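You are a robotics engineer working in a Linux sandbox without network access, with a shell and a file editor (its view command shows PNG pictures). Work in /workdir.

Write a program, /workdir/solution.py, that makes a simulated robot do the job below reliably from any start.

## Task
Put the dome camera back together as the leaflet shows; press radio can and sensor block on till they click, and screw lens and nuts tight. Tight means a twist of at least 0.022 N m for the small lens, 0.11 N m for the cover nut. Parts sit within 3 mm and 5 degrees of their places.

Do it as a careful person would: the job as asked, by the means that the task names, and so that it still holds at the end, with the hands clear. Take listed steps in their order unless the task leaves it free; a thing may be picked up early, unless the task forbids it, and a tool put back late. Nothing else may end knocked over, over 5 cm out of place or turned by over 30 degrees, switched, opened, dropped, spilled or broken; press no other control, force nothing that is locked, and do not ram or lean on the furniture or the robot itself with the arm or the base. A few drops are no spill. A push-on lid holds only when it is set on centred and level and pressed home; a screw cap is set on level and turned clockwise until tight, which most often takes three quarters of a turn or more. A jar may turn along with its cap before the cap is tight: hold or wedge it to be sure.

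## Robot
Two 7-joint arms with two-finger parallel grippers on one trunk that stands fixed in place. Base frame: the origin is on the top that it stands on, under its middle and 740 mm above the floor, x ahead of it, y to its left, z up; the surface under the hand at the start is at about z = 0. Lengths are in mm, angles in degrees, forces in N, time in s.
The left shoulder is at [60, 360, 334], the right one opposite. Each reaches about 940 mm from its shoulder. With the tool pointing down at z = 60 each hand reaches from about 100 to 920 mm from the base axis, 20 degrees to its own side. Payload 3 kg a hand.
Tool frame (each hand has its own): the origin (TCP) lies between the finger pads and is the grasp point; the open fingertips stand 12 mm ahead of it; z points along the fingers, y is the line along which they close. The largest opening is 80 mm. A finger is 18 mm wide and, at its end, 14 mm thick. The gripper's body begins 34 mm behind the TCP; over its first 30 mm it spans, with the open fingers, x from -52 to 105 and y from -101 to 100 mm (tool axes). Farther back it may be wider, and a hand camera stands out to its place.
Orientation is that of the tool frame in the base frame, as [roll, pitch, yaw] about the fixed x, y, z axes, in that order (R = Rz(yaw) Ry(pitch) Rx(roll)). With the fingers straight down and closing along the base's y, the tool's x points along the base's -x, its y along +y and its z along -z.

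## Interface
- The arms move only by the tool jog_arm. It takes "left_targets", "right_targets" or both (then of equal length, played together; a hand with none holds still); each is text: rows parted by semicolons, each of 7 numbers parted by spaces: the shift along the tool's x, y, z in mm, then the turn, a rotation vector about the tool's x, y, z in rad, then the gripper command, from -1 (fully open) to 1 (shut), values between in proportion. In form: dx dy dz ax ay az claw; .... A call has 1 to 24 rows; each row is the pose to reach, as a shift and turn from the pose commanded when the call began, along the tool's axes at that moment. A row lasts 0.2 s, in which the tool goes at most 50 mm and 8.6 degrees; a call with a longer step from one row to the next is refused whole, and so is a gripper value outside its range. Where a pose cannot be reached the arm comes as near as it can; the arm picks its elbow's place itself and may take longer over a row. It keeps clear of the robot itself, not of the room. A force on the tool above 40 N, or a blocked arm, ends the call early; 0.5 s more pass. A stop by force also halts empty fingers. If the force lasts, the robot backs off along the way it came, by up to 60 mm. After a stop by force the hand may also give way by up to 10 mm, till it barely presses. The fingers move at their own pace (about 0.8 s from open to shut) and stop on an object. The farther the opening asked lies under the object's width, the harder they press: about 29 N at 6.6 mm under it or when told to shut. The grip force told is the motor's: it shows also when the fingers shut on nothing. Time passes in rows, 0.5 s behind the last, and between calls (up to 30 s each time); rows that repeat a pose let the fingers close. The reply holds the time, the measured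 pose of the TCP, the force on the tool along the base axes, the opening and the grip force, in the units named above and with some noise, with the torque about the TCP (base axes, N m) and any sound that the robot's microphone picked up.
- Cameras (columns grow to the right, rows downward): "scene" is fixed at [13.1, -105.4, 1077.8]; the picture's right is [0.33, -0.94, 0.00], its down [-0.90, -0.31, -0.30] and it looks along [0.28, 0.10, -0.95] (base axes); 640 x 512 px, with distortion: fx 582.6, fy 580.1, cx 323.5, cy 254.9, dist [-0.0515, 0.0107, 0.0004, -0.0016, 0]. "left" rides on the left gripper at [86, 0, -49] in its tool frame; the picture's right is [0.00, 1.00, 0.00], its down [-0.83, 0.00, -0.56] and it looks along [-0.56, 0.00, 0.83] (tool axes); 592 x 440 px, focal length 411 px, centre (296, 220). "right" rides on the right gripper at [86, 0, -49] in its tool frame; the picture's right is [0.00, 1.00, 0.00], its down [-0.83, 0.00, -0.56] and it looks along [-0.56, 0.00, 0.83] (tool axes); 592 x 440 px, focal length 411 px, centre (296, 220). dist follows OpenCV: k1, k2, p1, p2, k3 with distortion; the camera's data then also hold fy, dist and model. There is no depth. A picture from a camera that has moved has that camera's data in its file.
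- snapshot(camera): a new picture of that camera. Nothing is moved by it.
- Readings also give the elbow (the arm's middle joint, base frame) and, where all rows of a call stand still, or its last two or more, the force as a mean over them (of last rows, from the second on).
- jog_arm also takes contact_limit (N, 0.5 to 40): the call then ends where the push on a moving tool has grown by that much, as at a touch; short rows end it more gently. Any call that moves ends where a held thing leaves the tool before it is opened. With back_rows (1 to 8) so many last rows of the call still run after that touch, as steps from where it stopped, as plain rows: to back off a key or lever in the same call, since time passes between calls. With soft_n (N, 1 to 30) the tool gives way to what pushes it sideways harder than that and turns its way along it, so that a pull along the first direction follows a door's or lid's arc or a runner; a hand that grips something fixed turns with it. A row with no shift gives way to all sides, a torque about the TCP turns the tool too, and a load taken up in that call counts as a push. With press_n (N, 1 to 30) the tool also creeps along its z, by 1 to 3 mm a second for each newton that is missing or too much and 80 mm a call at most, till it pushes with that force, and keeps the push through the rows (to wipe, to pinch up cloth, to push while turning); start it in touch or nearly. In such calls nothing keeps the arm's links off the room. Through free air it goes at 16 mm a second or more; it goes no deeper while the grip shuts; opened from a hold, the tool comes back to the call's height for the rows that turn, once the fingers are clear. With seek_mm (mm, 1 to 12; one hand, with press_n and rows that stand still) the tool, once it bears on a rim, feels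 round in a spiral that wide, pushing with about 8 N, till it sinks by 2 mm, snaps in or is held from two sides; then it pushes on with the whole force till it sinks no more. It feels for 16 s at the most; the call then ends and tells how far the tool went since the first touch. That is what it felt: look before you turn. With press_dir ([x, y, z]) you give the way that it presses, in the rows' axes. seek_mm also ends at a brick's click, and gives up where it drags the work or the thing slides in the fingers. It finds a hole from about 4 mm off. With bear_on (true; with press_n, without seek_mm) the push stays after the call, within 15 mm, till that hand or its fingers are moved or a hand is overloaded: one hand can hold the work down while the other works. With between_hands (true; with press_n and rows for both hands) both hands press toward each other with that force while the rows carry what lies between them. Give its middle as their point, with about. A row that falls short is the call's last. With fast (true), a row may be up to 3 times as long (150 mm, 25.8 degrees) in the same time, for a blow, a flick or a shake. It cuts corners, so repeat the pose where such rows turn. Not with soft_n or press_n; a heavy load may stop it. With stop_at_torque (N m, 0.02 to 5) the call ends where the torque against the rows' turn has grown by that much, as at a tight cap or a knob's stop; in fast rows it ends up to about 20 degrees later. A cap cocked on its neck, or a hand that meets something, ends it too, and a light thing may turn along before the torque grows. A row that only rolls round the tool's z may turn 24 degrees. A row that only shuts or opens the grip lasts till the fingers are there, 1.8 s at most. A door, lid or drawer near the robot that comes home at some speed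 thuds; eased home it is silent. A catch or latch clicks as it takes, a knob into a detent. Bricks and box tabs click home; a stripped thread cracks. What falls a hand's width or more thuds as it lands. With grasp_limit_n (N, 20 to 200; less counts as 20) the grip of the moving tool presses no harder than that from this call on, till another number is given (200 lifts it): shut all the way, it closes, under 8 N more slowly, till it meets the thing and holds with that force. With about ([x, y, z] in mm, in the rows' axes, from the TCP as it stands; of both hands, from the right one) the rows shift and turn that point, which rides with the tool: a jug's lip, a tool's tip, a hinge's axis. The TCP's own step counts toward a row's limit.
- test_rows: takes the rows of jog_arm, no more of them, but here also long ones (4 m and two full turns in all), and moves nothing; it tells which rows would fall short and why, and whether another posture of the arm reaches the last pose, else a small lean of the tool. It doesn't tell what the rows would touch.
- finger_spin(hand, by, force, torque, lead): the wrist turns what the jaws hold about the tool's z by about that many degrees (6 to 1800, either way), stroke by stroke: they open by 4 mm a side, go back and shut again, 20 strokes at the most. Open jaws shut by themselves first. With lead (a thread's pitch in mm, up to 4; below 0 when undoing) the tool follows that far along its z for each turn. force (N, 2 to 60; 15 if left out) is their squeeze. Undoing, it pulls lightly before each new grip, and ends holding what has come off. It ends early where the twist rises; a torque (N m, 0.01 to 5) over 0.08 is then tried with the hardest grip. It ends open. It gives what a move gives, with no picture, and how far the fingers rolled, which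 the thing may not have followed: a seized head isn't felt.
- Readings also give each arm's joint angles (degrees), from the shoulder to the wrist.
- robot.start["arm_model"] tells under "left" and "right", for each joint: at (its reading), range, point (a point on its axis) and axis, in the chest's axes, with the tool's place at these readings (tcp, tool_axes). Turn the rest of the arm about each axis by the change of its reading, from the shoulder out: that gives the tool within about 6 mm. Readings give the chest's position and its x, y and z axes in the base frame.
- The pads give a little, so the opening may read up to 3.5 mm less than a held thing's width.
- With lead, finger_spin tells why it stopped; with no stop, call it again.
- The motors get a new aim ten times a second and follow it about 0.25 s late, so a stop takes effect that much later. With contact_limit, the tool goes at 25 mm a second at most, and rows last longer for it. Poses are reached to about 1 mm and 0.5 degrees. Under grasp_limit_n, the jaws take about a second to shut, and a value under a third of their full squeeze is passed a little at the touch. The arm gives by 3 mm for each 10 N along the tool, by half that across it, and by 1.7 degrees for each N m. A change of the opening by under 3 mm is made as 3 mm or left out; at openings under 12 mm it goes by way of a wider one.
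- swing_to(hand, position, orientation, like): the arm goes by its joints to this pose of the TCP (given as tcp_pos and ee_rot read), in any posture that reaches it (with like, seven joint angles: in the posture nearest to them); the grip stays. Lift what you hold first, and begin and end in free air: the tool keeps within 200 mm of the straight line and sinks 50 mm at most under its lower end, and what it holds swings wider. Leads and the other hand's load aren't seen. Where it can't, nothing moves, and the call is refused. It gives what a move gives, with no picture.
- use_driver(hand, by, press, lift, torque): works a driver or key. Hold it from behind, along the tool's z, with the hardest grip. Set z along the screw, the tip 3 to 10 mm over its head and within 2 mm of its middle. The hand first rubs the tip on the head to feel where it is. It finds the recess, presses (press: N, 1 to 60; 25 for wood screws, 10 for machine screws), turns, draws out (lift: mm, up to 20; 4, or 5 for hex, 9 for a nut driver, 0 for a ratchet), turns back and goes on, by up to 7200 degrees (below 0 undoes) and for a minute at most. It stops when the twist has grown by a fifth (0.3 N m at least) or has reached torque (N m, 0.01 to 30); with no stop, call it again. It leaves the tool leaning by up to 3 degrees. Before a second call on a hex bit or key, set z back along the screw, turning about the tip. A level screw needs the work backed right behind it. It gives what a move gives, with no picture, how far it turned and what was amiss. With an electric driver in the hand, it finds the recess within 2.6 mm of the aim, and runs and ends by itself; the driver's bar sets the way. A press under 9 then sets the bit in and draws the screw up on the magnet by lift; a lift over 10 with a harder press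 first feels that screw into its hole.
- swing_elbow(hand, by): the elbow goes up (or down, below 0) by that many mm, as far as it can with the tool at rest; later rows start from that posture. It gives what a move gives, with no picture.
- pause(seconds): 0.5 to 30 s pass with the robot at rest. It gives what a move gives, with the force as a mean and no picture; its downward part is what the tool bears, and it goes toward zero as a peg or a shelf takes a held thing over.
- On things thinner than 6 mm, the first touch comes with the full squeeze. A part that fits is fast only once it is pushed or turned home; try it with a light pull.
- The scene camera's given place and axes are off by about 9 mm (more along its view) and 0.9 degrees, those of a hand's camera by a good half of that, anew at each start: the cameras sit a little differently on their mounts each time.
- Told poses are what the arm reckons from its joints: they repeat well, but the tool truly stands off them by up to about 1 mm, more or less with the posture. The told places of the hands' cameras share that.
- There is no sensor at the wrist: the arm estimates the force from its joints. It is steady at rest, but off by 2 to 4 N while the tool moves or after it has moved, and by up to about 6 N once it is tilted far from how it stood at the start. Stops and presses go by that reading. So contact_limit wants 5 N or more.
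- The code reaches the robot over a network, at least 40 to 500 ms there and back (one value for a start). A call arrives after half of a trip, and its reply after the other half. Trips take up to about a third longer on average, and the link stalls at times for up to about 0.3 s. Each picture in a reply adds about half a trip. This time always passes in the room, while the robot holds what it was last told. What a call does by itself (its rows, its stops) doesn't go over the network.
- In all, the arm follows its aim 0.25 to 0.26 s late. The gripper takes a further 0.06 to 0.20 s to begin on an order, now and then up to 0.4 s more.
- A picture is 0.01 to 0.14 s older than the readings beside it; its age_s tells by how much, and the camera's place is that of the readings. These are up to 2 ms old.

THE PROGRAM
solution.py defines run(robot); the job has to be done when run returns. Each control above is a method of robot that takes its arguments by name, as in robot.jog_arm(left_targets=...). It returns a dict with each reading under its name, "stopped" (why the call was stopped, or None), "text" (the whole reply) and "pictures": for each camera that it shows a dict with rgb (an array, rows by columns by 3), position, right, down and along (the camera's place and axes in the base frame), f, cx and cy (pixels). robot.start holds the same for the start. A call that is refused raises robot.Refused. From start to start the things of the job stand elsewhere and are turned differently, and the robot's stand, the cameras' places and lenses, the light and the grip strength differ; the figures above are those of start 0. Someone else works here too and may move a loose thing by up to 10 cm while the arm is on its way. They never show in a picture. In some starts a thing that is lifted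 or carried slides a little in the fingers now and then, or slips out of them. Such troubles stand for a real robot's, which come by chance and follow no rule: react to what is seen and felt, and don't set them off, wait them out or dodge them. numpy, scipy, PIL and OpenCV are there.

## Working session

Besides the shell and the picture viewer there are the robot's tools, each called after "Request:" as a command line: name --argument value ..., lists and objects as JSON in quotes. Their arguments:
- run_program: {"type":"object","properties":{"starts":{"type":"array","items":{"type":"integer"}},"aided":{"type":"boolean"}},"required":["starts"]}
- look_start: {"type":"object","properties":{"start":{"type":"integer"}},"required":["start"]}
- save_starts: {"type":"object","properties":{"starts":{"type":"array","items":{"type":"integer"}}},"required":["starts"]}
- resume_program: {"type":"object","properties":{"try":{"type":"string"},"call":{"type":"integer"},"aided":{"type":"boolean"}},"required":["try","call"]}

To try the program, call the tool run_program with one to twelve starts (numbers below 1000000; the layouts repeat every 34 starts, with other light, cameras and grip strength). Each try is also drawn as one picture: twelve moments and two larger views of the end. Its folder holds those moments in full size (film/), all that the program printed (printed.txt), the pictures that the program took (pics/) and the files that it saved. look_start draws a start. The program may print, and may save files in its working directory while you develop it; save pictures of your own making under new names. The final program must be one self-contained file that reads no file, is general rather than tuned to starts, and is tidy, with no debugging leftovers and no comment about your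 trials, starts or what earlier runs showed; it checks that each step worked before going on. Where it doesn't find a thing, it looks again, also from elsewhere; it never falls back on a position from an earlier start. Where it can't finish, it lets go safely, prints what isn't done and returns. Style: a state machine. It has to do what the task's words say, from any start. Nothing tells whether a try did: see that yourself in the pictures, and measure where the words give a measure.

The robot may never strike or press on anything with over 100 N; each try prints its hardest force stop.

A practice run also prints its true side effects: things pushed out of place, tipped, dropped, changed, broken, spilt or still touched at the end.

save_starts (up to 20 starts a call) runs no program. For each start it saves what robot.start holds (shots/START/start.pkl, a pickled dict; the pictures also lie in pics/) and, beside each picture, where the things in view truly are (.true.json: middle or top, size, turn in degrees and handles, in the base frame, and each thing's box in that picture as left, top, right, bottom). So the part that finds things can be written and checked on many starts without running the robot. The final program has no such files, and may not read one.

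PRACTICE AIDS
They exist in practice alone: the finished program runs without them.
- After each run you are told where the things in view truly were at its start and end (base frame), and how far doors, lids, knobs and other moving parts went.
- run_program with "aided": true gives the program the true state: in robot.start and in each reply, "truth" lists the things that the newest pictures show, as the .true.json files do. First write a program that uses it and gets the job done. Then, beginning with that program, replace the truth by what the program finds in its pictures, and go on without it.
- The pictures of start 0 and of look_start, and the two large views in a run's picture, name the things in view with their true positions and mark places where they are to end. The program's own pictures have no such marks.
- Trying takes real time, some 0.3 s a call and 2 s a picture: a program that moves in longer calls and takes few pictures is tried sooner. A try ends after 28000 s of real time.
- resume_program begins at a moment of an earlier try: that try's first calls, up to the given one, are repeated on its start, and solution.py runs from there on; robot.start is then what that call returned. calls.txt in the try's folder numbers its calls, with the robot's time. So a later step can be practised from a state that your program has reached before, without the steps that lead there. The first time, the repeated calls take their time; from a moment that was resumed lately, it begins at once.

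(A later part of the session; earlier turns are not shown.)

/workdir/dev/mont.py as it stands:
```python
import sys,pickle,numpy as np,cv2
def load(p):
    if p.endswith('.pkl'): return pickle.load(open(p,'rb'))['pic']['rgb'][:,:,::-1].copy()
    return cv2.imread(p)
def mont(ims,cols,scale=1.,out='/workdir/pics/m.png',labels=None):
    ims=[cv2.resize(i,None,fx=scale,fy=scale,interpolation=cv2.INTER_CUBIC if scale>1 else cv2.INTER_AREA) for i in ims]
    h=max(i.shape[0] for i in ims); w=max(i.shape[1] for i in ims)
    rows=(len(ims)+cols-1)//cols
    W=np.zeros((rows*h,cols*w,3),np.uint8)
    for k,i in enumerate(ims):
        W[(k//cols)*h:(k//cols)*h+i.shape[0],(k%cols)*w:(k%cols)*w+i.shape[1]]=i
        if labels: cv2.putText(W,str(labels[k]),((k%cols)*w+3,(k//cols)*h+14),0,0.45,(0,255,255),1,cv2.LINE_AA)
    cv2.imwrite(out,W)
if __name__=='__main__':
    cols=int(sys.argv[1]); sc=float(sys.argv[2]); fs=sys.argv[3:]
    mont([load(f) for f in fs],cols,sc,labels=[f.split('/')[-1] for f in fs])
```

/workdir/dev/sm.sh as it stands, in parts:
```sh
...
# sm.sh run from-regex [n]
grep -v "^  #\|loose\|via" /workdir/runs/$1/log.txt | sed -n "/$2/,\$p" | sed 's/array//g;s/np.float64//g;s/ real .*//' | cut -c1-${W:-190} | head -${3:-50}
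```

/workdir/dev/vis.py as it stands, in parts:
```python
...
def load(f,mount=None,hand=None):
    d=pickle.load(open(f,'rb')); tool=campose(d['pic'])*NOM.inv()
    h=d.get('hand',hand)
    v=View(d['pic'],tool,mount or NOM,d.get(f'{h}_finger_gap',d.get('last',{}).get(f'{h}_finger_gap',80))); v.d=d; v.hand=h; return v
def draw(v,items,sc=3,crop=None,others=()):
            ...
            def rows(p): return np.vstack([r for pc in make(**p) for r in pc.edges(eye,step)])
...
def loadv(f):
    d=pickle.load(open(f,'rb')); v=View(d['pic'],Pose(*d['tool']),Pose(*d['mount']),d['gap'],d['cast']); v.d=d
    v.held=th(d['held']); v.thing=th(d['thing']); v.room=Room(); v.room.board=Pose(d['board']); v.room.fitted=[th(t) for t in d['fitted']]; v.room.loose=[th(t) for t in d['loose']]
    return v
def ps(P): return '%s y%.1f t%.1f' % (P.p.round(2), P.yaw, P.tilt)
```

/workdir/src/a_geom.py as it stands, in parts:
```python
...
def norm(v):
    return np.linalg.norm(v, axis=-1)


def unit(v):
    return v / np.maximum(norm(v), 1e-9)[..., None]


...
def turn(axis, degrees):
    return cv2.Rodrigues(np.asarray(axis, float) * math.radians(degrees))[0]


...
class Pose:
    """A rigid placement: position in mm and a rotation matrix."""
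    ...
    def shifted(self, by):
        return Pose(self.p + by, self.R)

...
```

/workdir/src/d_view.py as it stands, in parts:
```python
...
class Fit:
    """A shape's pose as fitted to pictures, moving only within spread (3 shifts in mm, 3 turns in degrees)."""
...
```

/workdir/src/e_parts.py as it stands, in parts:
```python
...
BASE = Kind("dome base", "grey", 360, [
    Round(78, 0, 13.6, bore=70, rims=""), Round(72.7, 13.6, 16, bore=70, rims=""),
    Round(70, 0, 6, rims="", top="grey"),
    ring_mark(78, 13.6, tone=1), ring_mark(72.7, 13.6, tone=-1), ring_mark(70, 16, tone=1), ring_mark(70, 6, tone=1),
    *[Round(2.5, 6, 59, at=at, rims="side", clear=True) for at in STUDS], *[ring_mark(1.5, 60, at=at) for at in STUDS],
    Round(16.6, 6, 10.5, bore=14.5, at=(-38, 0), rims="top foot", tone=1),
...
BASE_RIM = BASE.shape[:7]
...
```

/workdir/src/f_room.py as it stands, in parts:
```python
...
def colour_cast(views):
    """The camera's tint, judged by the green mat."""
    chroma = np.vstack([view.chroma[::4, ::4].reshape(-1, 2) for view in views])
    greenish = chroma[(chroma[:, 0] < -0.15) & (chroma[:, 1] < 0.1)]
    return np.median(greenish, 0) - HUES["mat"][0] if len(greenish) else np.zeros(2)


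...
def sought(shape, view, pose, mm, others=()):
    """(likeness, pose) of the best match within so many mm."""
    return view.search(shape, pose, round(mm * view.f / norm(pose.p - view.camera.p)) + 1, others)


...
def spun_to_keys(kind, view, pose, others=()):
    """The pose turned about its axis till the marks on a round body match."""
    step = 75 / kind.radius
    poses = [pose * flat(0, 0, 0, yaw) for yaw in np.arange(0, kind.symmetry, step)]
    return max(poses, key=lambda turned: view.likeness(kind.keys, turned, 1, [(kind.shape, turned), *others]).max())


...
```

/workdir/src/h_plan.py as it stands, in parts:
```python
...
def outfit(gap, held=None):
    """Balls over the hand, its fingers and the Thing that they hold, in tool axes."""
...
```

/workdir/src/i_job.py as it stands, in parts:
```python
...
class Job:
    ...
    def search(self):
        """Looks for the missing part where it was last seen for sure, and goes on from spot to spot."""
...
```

```bash
cd /workdir/dev; cat > t51.py <<'EOF'
from vis import *
import re
U=np.array([turn(Z,a)@X for a in range(360)])[:,:2]
data=[]
for f in sorted(glob.glob('../runs/02[23]_*/rows.pkl')):
    model,cp,ca,D=pickle.load(open(f,'rb'))
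    for name,own,gap,q,S,a,b,R,text in D:
        m=re.search(r'short: row 2 \(row 2: the arm would meet the robot.s body; short by ([\d.]+) mm and ([\d.]+)',text)
        if m and float(m.group(2))<3:
            p=b+unit(a-b)*float(m.group(1)); data.append((Pose(p,R),S,gap,own))
print(len(data))
def show(sel):
  for pose,S,gap,own in sel:
    B=outfit(gap); c=pose(B[:,:3])[:,:2]-S[:2]; d=norm(c)-B[:,3]-60; h=((c[:35]@U.T-B[:35,3:]).min(0)).max()-60
    n=pose.R.T@unit((S-pose.p)*(1,1,0))
    print('%d i%d f%d h%d r%d z%d n'%(d[:44].min(),d[:44].argmin(),d[44:].min(),h,norm((pose.p-S)[:2]),pose.p[2]),n.round(2),end=' | ')
if __name__=='__main__':
  back=[d for d in data if (d[0].R.T@(d[1]-d[0].p)*(1,1,0))[0]<0 and abs((d[0].R.T@unit((d[1]-d[0].p)*(1,1,0)))[1])<0.55 and d[0].p[2]<80]
  show(sorted(back,key=lambda d:abs((d[0].R.T@unit((d[1]-d[0].p)*(1,1,0)))[1]))[::2]); print('\n')
  fr=[d for d in data if d not in back and norm((d[0].p-d[1])[:2])<128 and d[0].p[2]<80]
  show(fr[:25])
EOF
python3 t51.py
```

```text
2063
44 i33 f64 h43 r134 z70 n [-0.91  0.    0.41] | 44 i33 f47 h44 r119 z14 n [-0.8 -0.   0.6] | 45 i33 f56 h44 r128 z22 n [-0.87  0.    0.5 ] | 44 i33 f48 h44 r121 z14 n [-0.81  0.    0.59] | 13 i43 f175 h110 r260 z14 n [-0.8  0.  -0.6] | 42 i33 f54 h42 r125 z22 n [-0.87  0.01  0.5 ] | 43 i31 f49 h43 r119 z70 n [-0.81 -0.01  0.59] | 44 i31 f55 h44 r127 z22 n [-0.87 -0.01  0.5 ] | 43 i33 f47 h43 r120 z30 n [-0.81  0.01  0.59] | 44 i31 f78 h44 r148 z14 n [-0.98 -0.02  0.21] | 41 i33 f86 h41 r156 z14 n [-1.    0.02  0.  ] | 44 i31 f47 h44 r119 z70 n [-0.8   0.02  0.6 ] | 43 i33 f75 h43 r145 z30 n [-0.98  0.02  0.22] | 43 i33 f63 h43 r134 z14 n [-0.91  0.03  0.41] | 43 i31 f54 h43 r126 z30 n [-0.86  0.03  0.51] | 44 i31 f55 h44 r128 z14 n [-0.87 -0.03  0.5 ] | 42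 i31 f76 h42 r146 z70 n [-0.98 -0.03  0.21] | 42 i31 f75 h42 r145 z70 n [-0.98 -0.03  0.21] | 44 i33 f57 h44 r127 z22 n [-0.87  0.03  0.5 ] | 43 i31 f53 h43 r125 z70 n [-0.86  0.04  0.5 ] | 16 i43 f101 h45 r175 z30 n [-0.98 -0.04 -0.21] | 43 i33 f76 h43 r146 z30 n [-0.97  0.04  0.22] | 42 i33 f75 h42 r145 z22 n [-0.98 -0.04  0.2 ] | 43 i31 f75 h43 r145 z14 n [-0.97 -0.05  0.22] | 44 i33 f77 h44 r148 z14 n [-0.98 -0.05  0.2 ] | 42 i31 f74 h42 r145 z14 n [-0.98  0.05  0.2 ] | 44 i33 f49 h44 r121 z14 n [-0.81  0.05  0.59] | 42 i33 f61 h42 r133 z22 n [-0.91  0.05  0.41] | 44 i33 f55 h44 r128 z30 n [-0.86  0.06  0.5 ] | 42 i33 f74 h42 r146 z14 n [-0.98  0.06  0.21] | 16 i43 f99 h45 r175 z30 n [-0.98 -0.06 -0.21] | 43 i31 f60 h43 r133 z30 n [-0.91  0.07  0.4 ] | 45 i31 f61 h45 r134 z14 n [-0.9  -0.07  0.43] | 45 i31 f64 h45 r136 z14 n [-0.91 -0.07  0.41] | 40 i33 f86 h40 r156 z70 n [-1.    0.07  0.  ] | 45 i33 f55 h45 r128 z70 n [-0.86  0.07  0.5 ] | 43 i33 f53 h43 r125 z30 n [-0.86 -0.07  0.5 ] | 113 i31 f145 h113 r217 z22 n [-0.98 -0.07  0.21] | 172 i33 f217 h172 r287 z70 n [-1.    0.08  0.  ] | 125 i31 f157 h125 r229 z22 n [-0.98 -0.08  0.19] | 43 i33 f74 h43 r146 z22 n [-0.97  0.08  0.23] | 44 i33 f54 h44 r127 z14 n [-0.86  0.09  0.5 ] | 43 i33 f61 h43 r134 z22 n [-0.91  0.09  0.41] | 44 i33 f54 h44 r127 z14 n [-0.86  0.09  0.5 ] | 44 i31 f46 h43 r120 z30 n [-0.81  0.09  0.58] | 24 i43 f103 h48 r178 z22 n [-0.97 -0.1  -0.24] | 43 i31 f61 h43 r134 z30 n [-0.91 -0.1   0.4 ] | 42 i33 f44 h42 r118 z70 n [-0.78  0.1   0.61] | 44 i31 f47 h44 r120 z70 n [-0.81 -0.1   0.58] | 18 i43 f100 h46 r176 z22 n [-0.97  0.1  -0.21] | 44 i33 f48 h44 r122 z22 n [-0.8   0.1   0.58] | 44 i33 f76 h44 r147 z70 n [-0.97  0.1   0.21] | 43 i33 f74 h43 r146 z14 n [-0.97  0.1   0.24] | 51 i43 f132 h78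 r209 z30 n [-0.97  0.11 -0.24] | 44 i33 f60 h43 r133 z70 n [-0.91  0.11  0.39] | 76 i33 f108 h76 r181 z14 n [-0.97  0.11  0.21] | 43 i31 f54 h43 r127 z70 n [-0.86 -0.11  0.5 ] | 43 i33 f75 h43 r147 z70 n [-0.97  0.12  0.21] | 6 i43 f130 h70 r212 z14 n [-0.91  0.12 -0.4 ] | 34 i43 f95 h44 r172 z70 n [-0.98  0.12 -0.18] | 42 i31 f59 h42 r133 z30 n [-0.91 -0.12  0.39] | 43 i31 f75 h43 r148 z22 n [-0.97 -0.13  0.21] | 6 i43 f166 h104 r254 z22 n [-0.8  -0.13 -0.58] | 44 i31 f76 h44 r149 z70 n [-0.97 -0.14  0.21] | 44 i33 f59 h44 r132 z14 n [-0.89  0.14  0.44] | 44 i33 f46 h44 r121 z22 n [-0.81  0.14  0.57] | 43 i31 f54 h43 r127 z14 n [-0.86 -0.14  0.49] | 99 i31 f127 h99 r201 z70 n [-0.96 -0.14  0.25] | 44 i33 f47 h44 r121 z70 n [-0.8   0.15  0.58] | 44 i33 f62 h44 r136 z70 n [-0.9   0.15  0.4 ] | 43 i33 f75 h43 r147 z30 n [-0.97  0.15  0.21] | 4 i43 f101 h44 r183 z70 n [-0.91  0.16 -0.38] | 44 i33 f54 h44 r129 z14 n [-0.85  0.16  0.49] | 43 i33 f71 h43 r145 z70 n [-0.95  0.16  0.25] | 42 i31 f59 h42 r134 z14 n [-0.91 -0.16  0.38] | 12 i43 f151 h91 r240 z22 n [-0.81  0.16 -0.56] | 44 i31 f47 h44 r121 z14 n [-0.8  -0.17  0.58] | 43 i33 f74 h43 r148 z22 n [-0.96  0.17  0.2 ] | 44 i31 f61 h44 r136 z14 n [-0.91 -0.17  0.38] | 27 i43 f107 h55 r184 z45 n [-0.96  0.17 -0.2 ] | 43 i33 f45 h43 r120 z22 n [-0.81  0.18  0.56] | 18 i43 f98 h46 r176 z22 n [-0.96  0.18 -0.2 ] | 44 i33 f46 h44 r121 z14 n [-0.8   0.18  0.58] | 45 i33 f62 h45 r137 z14 n [-0.9   0.19  0.4 ] | -1 i43 f154 h93 r243 z30 n [-0.79  0.19 -0.58] | 44 i33 f53 h44 r129 z14 n [-0.85  0.19  0.49] | 42 i31 f86 h42 r159 z45 n [-0.98 -0.2   0.  ] | 45 i31 f48 h45 r124 z14 n [-0.79 -0.21  0.58] | 44 i31 f74 h44 r149 z30 n [-0.96 -0.21  0.2 ] | 45 i31 f57 h45 r133 z14 n [-0.87 -0.22  0.45] | 44 i33 f53 h44 r130 z14 n [-0.85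  0.22  0.49] | 51 i33 f53 h51 r130 z14 n [-0.79  0.22  0.57] | 2 i43 f119 h62 r204 z22 n [-0.89 -0.22 -0.4 ] | 47 i33 f45 h47 r122 z70 n [-0.75  0.23  0.62] | 41 i43 f91 h45 r171 z22 n [-0.96 -0.23 -0.15] | 42 i31 f84 h42 r159 z70 n [-0.97 -0.24  0.  ] | 8 i43 f124 h69 r209 z14 n [-0.89  0.24 -0.39] | 45 i33 f61 h45 r138 z14 n [-0.89  0.24  0.39] | 61 i33 f99 h61 r173 z22 n [-0.97  0.25  0.06] | 44 i31 f73 h44 r148 z30 n [-0.95 -0.26  0.2 ] | 22 i43 f96 h48 r178 z14 n [-0.94  0.26 -0.2 ] | 42 i31 f43 h42 r121 z14 n [-0.78 -0.27  0.57] | 44 i33 f73 h44 r149 z70 n [-0.94  0.27  0.2 ] | 45 i33 f47 h45 r126 z14 n [-0.79  0.28  0.54] | 44 i31 f60 h44 r136 z30 n [-0.88 -0.28  0.39] | 44 i31 f51 h44 r129 z22 n [-0.83 -0.29  0.48] | 45 i33 f55 h45 r133 z22 n [-0.85  0.29  0.44] | 44 i31 f66 h44 r144 z30 n [-0.92 -0.29  0.27] | 45 i31 f46 h45 r123 z14 n [-0.77 -0.29  0.56] | 45 i31 f73 h45 r150 z30 n [-0.93 -0.29  0.2 ] | 43 i31 f44 h43 r121 z22 n [-0.77 -0.3   0.56] | 44 i31 f72 h44 r149 z14 n [-0.93 -0.3   0.2 ] | 46 i36 f89 h48 r172 z14 n [-0.94  0.31 -0.13] | 45 i31 f47 h45 r126 z30 n [-0.78 -0.31  0.54] | 45 i31 f46 h45 r124 z30 n [-0.77 -0.32  0.56] | 45 i33 f44 h45 r124 z70 n [-0.76  0.33  0.55] | 44 i33 f44 h43 r125 z70 n [-0.77  0.35  0.54] | 44 i31 f69 h44 r149 z70 n [-0.91 -0.36  0.19] | 45 i33 f38 h44 r119 z14 n [-0.7   0.36  0.62] | 45 i31 f57 h45 r137 z70 n [-0.85 -0.36  0.38] | 45 i31 f70 h45 r150 z22 n [-0.91 -0.37  0.19] | 43 i31 f75 h42 r153 z14 n [-0.92 -0.38  0.09] | 44 i33 f71 h44 r148 z22 n [-0.9   0.38  0.19] | 45 i33 f43 h45 r125 z30 n [-0.75  0.39  0.54] | 44 i33 f41 h44 r124 z22 n [-0.74  0.39  0.54] | 45 i31 f44 h44 r124 z22 n [-0.74 -0.39  0.54] | 45 i33 f62 h45 r142 z14 n [-0.87  0.4   0.3 ] | 68 i33 f74 h68 r155 z14 n [-0.79  0.4   0.46] | 44 i33 f63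 h42 r141 z22 n [-0.87  0.4   0.29] | 31 i43 f96 h54 r184 z70 n [-0.89 -0.4  -0.19] | 44 i33 f62 h44 r142 z70 n [-0.86  0.41  0.29] | 43 i33 f53 h43 r134 z30 n [-0.82  0.42  0.38] | 45 i33 f41 h42 r124 z14 n [-0.73  0.43  0.54] | 44 i33 f61 h40 r140 z14 n [-0.85  0.43  0.29] | 44 i33 f69 h43 r149 z70 n [-0.88  0.44  0.19] | 22 i43 f87 h44 r174 z14 n [-0.88  0.45 -0.19] | 45 i33 f50 h44 r131 z22 n [-0.77  0.45  0.45] | 69 i31 f90 h68 r174 z14 n [-0.87 -0.46  0.18] | 97 i31 f118 h95 r202 z22 n [-0.87 -0.47  0.18] | 21 i43 f81 h41 r171 z30 n [-0.86  0.48 -0.18] | 31 i43 f93 h50 r181 z45 n [-0.86  0.48 -0.18] | 29 i43 f177 h114 r277 z45 n [-0.64  0.49 -0.6 ] | 37 i43 f99 h55 r186 z30 n [-0.85  0.49 -0.18] | 39 i43 f80 h44 r169 z14 n [-0.86  0.5  -0.12] | 131 i0 f162 h129 r242 z14 n [-0.85 -0.51  0.13] | 47 i31 f74 h43 r161 z22 n [-0.86 -0.51  0.  ] | 23 i43 f108 h65 r203 z14 n [-0.8   0.52 -0.3 ] | 45 i31 f55 h44 r138 z14 n [-0.78 -0.53  0.33] | 43 i30 f70 h37 r150 z45 n [-0.84  0.53  0.13] | 43 i33 f43 h43 r130 z30 n [-0.74  0.53  0.42] | 31 i43 f113 h65 r212 z14 n [-0.77 -0.54 -0.34] | 56 i33 f74 h54 r156 z70 n [-0.81  0.54  0.24] | 77 i33 f87 h72 r170 z14 n [-0.77  0.54  0.34] | 45 i31 f49 h44 r132 z14 n [-0.73 -0.55  0.41] | 44 i33 f62 h39 r147 z30 n [-0.82  0.55  0.17] | 4 i43 f130 h74 r234 z22 n [ 0.65 -0.55 -0.52] | 

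42 i11 f39 h35 r123 z22 n [-0.63  0.57  0.52] | 46 i37 f43 h74 r127 z14 n [ 0.57 -0.43  0.7 ] | 28 i37 f46 h71 r117 z70 n [ 0.67 -0.    0.74] | 43 i37 f48 h78 r120 z14 n [0.59 0.01 0.81] | 46 i37 f36 h72 r111 z14 n [0.49 0.17 0.85] | 43 i37 f44 h77 r119 z30 n [0.58 0.18 0.8 ] | 43 i37 f38 h70 r121 z22 n [ 0.54 -0.4   0.74] | 44 i37 f32 h54 r121 z22 n [ 0.46 -0.62  0.64] | 47 i37 f32 h68 r113 z22 n [0.47 0.33 0.82] | 44 i37 f35 h70 r108 z14 n [0.5  0.11 0.86] | 44 i37 f48 h79 r120 z14 n [ 0.59 -0.04  0.81] | 31 i37 f44 h74 r119 z70 n [0.67 0.15 0.73] | 45 i37 f37 h71 r108 z14 n [0.49 0.04 0.87] | 49 i37 f47 h80 r125 z70 n [0.56 0.28 0.78] | 48 i37 f32 h54 r124 z14 n [0.43 0.67 0.6 ] | 47 i37 f46 h79 r124 z22 n [0.57 0.24 0.78] | 47 i37 f48 h81 r124 z14 n [0.58 0.17 0.8 ] | 35 i37 f47 h75 r120 z70 n [0.65 0.05 0.76] | 29 i37 f46 h73 r117 z70 n [0.67 0.03 0.74] | 47 i37 f31 h68 r112 z14 n [ 0.47 -0.36  0.81] | 56 i37 f45 h81 r121 z30 n [ 0.49 -0.21  0.85] | 45 i37 f50 h80 r122 z14 n [0.59 0.02 0.81] | 45 i37 f47 h79 r121 z30 n [0.58 0.13 0.8 ] | 45 i37 f50 h80 r122 z14 n [0.59 0.03 0.81] | 48 i37 f32 h59 r122 z22 n [ 0.45 -0.6   0.66] | 
```

```bash
cd /workdir/dev; cat > t52.py <<'EOF'
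from t51 import *
import collections
G=collections.defaultdict(list)
for pose,S,gap,own in data:
    B=outfit(gap); c=pose(B[:,:3]); d=(norm(c[:,:2]-S[:2])-B[:,3]-60)[:44]; i=d.argmin()
    if i<41 and 25<d[i]<62:
        part='cam' if i>=37 else 'back' if 31<=i<35 else 'bar'
        G[part,int(c[i,2]//25*25)].append(d[i])
for k in sorted(G): print(k,len(G[k]),np.percentile(G[k],[10,50,80,90,97]).round(1))
EOF
python3 t52.py
```

```text
2063
('back', 50) 30 [42.6 44.  44.8 45.  49.4]
('back', 75) 158 [43.  44.5 45.3 45.8 48.6]
('back', 100) 3 [41.1 42.8 43.2 43.3 43.4]
('back', 125) 52 [43.4 44.5 45.5 46.1 51.2]
('back', 150) 12 [27.8 36.1 43.2 43.6 43.8]
('back', 175) 17 [34.4 40.9 43.8 44.9 47. ]
('bar', 25) 7 [39.3 41.8 43.7 43.8 43.9]
('bar', 50) 136 [40.  43.4 44.6 45.2 47.6]
('bar', 75) 202 [40.  43.2 45.1 46.1 47.4]
('bar', 100) 126 [32.9 42.6 44.5 46.  48.9]
('bar', 125) 182 [33.2 42.  44.5 46.5 48.3]
('bar', 150) 107 [35.  42.  45.7 47.6 50.2]
('bar', 175) 54 [31.5 40.2 44.4 45.1 54.9]
('bar', 200) 12 [26.9 33.2 39.1 42.5 52.9]
('bar', 225) 11 [26.3 36.5 38.7 39.4 40.4]
('cam', 25) 3 [43.5 43.6 44.  44.2 44.3]
('cam', 50) 32 [41.9 44.4 45.6 46.4 46.9]
('cam', 75) 72 [41.2 44.5 45.9 46.9 53.3]
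('cam', 100) 105 [40.6 44.  46.  46.8 50.7]
('cam', 125) 229 [41.7 44.9 47.5 48.6 55.1]
('cam', 150) 18 [35.9 40.7 42.2 42.5 43.5]
('cam', 175) 48 [31.1 43.1 51.2 55.9 58.5]
('cam', 200) 52 [33.9 48.3 56.7 58.6 60. ]
```

```bash
cd /workdir/dev; grep -h -A2 "left the tool" ../runs/02[0-8]*/log.txt | grep "^  #" | grep -o "#[0-9]* [0-9.]* [a-z_]* \|g[0-9.]*/[0-9.]*\|stopped': 'stopped[^;]*" | paste -sd' ' | sed 's/ #/\n#/g' | head -20; echo; grep -B14 -A6 "SETBACK the cover nut does not sit" ../runs/028_start5/log.txt | cut -c1-200 | sed 's/array//g;s/np.float64//g' | head -70
```

```text
#197 352.4 swing  g0.0/24.0 stopped': 'stopped (right hand): the held thing left the tool
#198 353.5 jog_a  g8.1/0.0
#554 834.1 jog_a  g0.0/24.6 stopped': 'stopped in row 3 (right hand): the held thing left the tool
#555 835.4 jog_a  g8.1/0.1
#237 421.3 jog_a  g0.0/31.3 stopped': 'stopped in row 3 (right hand): the held thing left the tool
#238 422.4 jog_a  g8.0/0.1
#143 253.8 jog_a  g0.0/15.8 stopped': 'stopped in row 3 (right hand): the held thing left the tool
#144 254.8 jog_a  g8.1/0.0
#633 1021.2 jog_a  g0.0/16.0 stopped': 'stopped in row 5 (left hand): the held thing left the tool
#634 1022.2 jog_a  g8.1/0.0
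#609 980.9 swing  g18.7/0.0 stopped': 'stopped (left hand): the held thing left the tool
#610 982.1 jog_a  g26.1/0.1
#393 690.4 swing  g0.0/22.7 stopped': 'stopped (left hand): the held thing left the tool
#394 692.0 jog_a  g7.9/0.1

  #719 1341.9 jog_a l  p[ 176.4 -124.2   43. ] r[179.9, -0.3, 176.4] F[0.6, 1.1, 1.2] T[-0.16, 0.15, 0.09] g29.7/0.1 
  #720 1343.7 jog_a l {'contact_limit': 6.0} p[ 175.9 -123.2   22.1] r[-179.8, 0.3, 175.8] F[-1.2, 0.9, 0.7] T[0.03, -0.24, 0.05] g29.7/0.1 
  #721 1345.0 jog_a l {'contact_limit': 6.0} p[ 176.8 -124.    16.4] r[179.7, -0.3, 175.9] F[-0.5, 1.2, 1.8] T[-0.04, 0.06, 0.12] g29.7/0.0 
  #722 1346.2 pause l {'seconds': 0.5} p[ 176.4 -124.    16.4] r[179.8, -0.3, 175.8] F[-0.1, 1.4, 2.1] T[-0.06, 0.1, 0.08] g29.7/0.1 
  #723 1347.5 jog_a l {'grasp_limit_n': 200} p[ 176.3 -123.9   16.4] r[179.8, -0.3, 175.8] F[-0.7, 1.5, 2.1] T[-0.05, 0.04, 0.07] g18.5/34.7 
  #724 1348.9 jog_a l  p[ 176.5 -124.2   26.8] r[179.8, -0.3, 175.8] F[-0.8, 3.2, -0.6] T[-0.33, -0.06, -0.16] g18.5/34.3 
  #725 1350.4 jog_a l  p[ 176.  -123.2  120.4] r[179.7, -0.3, 175.8] F[0.0, 0.1, 0.0] T[-0.05, 0.15, -0.04] g18.5/35.1 
CARRY [cover nut] real 2586
  #726 1351.5 swing l  p[ 264.3 -103.4  121.2] r[-179.8, -0.1, 179.6] F[0.5, -0.5, -2.3] T[0.08, 0.22, -0.13] g18.5/34.7 
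ALIGN [cover nut] real 2588
  #727 1353.1 jog_a l  p[ 264.  -103.9   94.4] r[179.8, 0.2, 179.5] F[1.0, -1.3, 1.5] T[0.35, 0.16, -0.03] g18.5/34.7 
  #728 1354.3 pause l {'seconds': 0.5} p[ 264.  -104.    94.5] r[179.8, 0.2, 179.5] F[1.7, -2.1, 1.7] T[0.37, 0.27, 0.0] g18.5/35.1 
  PIC v105
   held False d [0. 0. 0.] sup 0.25 n78
  SETBACK the cover nut does not sit in the fingers as it should
RECOVER [cover nut] real 2594
  #730 1355.7 jog_a l  p[ 263.8 -103.7  120.4] r[179.8, 0.2, 179.5] F[-0.5, -0.7, -0.1] T[0.27, 0.01, -0.13] g18.5/35.3 
CARRY [cover nut] real 2596
  #731 1356.7 swing l  p[ 263.9 -103.1  121.5] r[179.9, 0.2, 179.5] F[-2.4, -0.9, -0.6] T[0.24, -0.32, -0.07] g18.5/34.9 
ALIGN [cover nut] real 2598
  #732 1357.8 jog_a l  p[ 265.1 -104.8   94.6] r[-179.7, -0.4, 179.5] F[0.0, -1.5, 2.0] T[0.05, 0.21, 0.02] g18.5/35.2 
  #733 1359.0 pause l {'seconds': 0.5} p[ 265.1 -104.7   94.8] r[-179.7, -0.3, 179.5] F[-0.1, -1.6, 2.1] T[0.08, 0.21, 0.01] g18.5/35.1 
  PIC v106
   held False d [0. 0. 0.] sup 0.22 n76
  SETBACK the cover nut does not sit in the fingers as it should
RECOVER [cover nut] real 2602
  #735 1360.6 jog_a l  p[ 264.4 -104.5  120. ] r[-179.7, -0.3, 179.5] F[-1.1, 1.0, -2.1] T[-0.05, 0.02, -0.23] g18.5/34.9 
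STAGE [cover nut] real 2605
CARRY [cover nut] real 2606
  #736 1363.8 swing l  p[438.7   1.4 120.8] r[179.9, 0.0, -179.9] F[-1.7, -0.7, 1.4] T[0.07, -0.07, -0.02] g18.5/34.9 
SET_DOWN [cover nut] real 2610
```

```bash
cd /workdir/dev; for s in 0 6; do grep -n -B4 -A2 "force" ../runs/028_start$s/log.txt | grep -v "finger_spin\|finge \|TEXT" | grep -B3 -A2 "stopped': '[^t].*force\|above 40\| N " | cut -c1-330 | sed 's/array//g;s/np.float64//g' | head -12; done; grep -c "" ../runs/028_start0/log.txt; grep -h "stopped" ../runs/028_start0/log.txt ../runs/028_start6/log.txt | grep -o "stopped': '.*" | sed 's/[0-9.]\+/N/g' | cut -c1-150| sort | uniq -c
```

```text
505-  #337 593.6 jog_a r {'contact_limit': 6.0} p[264.9  -5.1  38.6] r[-180.0, 0.0, -119.9] F[0.9, -2.6, 3.6] T[0.18, 0.19, 0.14] g11.5/29.4 
506-   sink True height -0.0 miss [0.54 0.48]
507-RELEASE [brass spacer] real 893
508:  #338 594.8 jog_a r  p[265.   -5.   38.7] r[-180.0, -0.1, -119.9] F[2.0, -1.8, 0.8] T[0.18, 0.17, 0.13] g18.4/0.0 {'stopped': 'stopped in row 1 (right hand): the force on the tool passed its limit at 40 N (the readings are from after the stop); the commanded pose is now the measured one', 'stopped in row 1 (right hand)': 't
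509-  #339 596.1 jog_a r  p[264.9  -5.   51.3] r[-180.0, 0.0, -119.9] F[1.3, -2.7, -0.2] T[0.13, 0.13, 0.04] g18.4/0.1 
510-  #340 597.4 jog_a r  p[265.2  -5.5  91.6] r[179.9, 0.0, -119.9] F[-0.9, -3.0, 0.1] T[0.1, -0.18, 0.11] g18.4/0.1 
446-  #294 552.4 jog_a r  p[265.2 -54.1  94.4] r[-179.9, 0.2, -149.5] F[-0.4, 0.2, 1.5] T[0.01, 0.21, 0.04] g11.4/34.9 
447-INSERT [brass spacer] real 814
448-  #295 558.0 jog_a r {'contact_limit': 6.0} p[264.9 -54.2  52.6] r[-179.9, 0.1, -149.5] F[-0.2, 0.0, 0.5] T[0.01, 0.06, 0.06] g11.4/34.6 
449:  #296 560.7 jog_a r {'contact_limit': 6.0} p[264.9 -54.2  39. ] r[-179.9, 0.2, -149.5] F[0.1, 0.4, -0.7] T[0.01, 0.17, -0.19] g11.4/34.8 {'stopped': 'stopped in row 9 (right hand): the force on the tool passed its limit at 40 N (the readings are from after the stop); the commanded pose is now the measured one', 'stopped in 
450-   sink True height 0.7 miss [-0.11 -0.21]
451-RELEASE [brass spacer] real 828
1283
      1 stopped': 'stopped (left hand): the held thing left the tool; the commanded pose is now the measured one', 'stopped (left hand)': 'the held thing left
      2 stopped': 'stopped in row N (right hand): the force on the tool passed its limit at N N (the readings are from after the stop); the commanded pose is 
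     16 stopped': 'the twist at the wrist rose to the torque asked for', 'fingers rolled': N, 'strokes': N}
      1 stopped': 'the twist at the wrist rose to the torque asked for', 'strokes': N}
```

```bash
cd /workdir/dev; cat > t53.py <<'EOF'
from vis import *
def views_of(run,first):
    vs=[loadv(f'../runs/{run}/v{n:03d}.pkl') for n in range(first,first+6)]
    cast=colour_cast(vs)
    for v in vs: v.cast=cast
    return vs
if __name__=='__main__':
  vs=views_of('028_start26',1); base=Pose(vs[0].d['board']); 
  seen=[]; ims=[]
  for view in vs:
        depths = [base.shifted(depth * view.camera.R[:, 2]) for depth in range(-18, 19, 2)]
        l, pose = max((sought(BASE_RIM, view, pose, 48) for pose in depths), key=lambda pair: pair[0])
        if not seen:
            base = Pose(base.p, spun_to_keys(BASE, view, pose).R)
        f=Fit(BASE.shape, [view], Pose(pose.p, base.R), (5, 5, 8, 0, 0, 2), (4, 3, 2, 2)); seen.append(f.pose.p)
        print(round(l,2),pose.p,ps(f.pose),round(f.support,2)); ims.append(draw(view,[(BASE.shape,f.pose)],1))
  mont(ims,3)
EOF
python3 t53.py
```

```text
0.73 [ 301.57 -158.49    4.  ] [ 301.21 -157.41    3.98] y0.2 t0.0 0.72
0.48 [ 309.23 -170.42   -3.58] [ 310.07 -171.8    -6.76] y0.1 t0.0 0.22
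0.61 [ 298.99 -155.69    8.  ] [ 297.71 -155.56   11.29] y-0.6 t0.0 0.24
0.49 [ 295.57 -166.07   -8.4 ] [ 296.95 -164.83   -5.08] y-0.1 t0.0 0.31
0.57 [ 296.33 -158.64    8.  ] [ 296.58 -158.89    9.29] y-0.9 t0.0 0.22
0.76 [ 301.1  -158.47    6.  ] [ 300.57 -157.23    3.79] y0.2 t0.0 0.79
```

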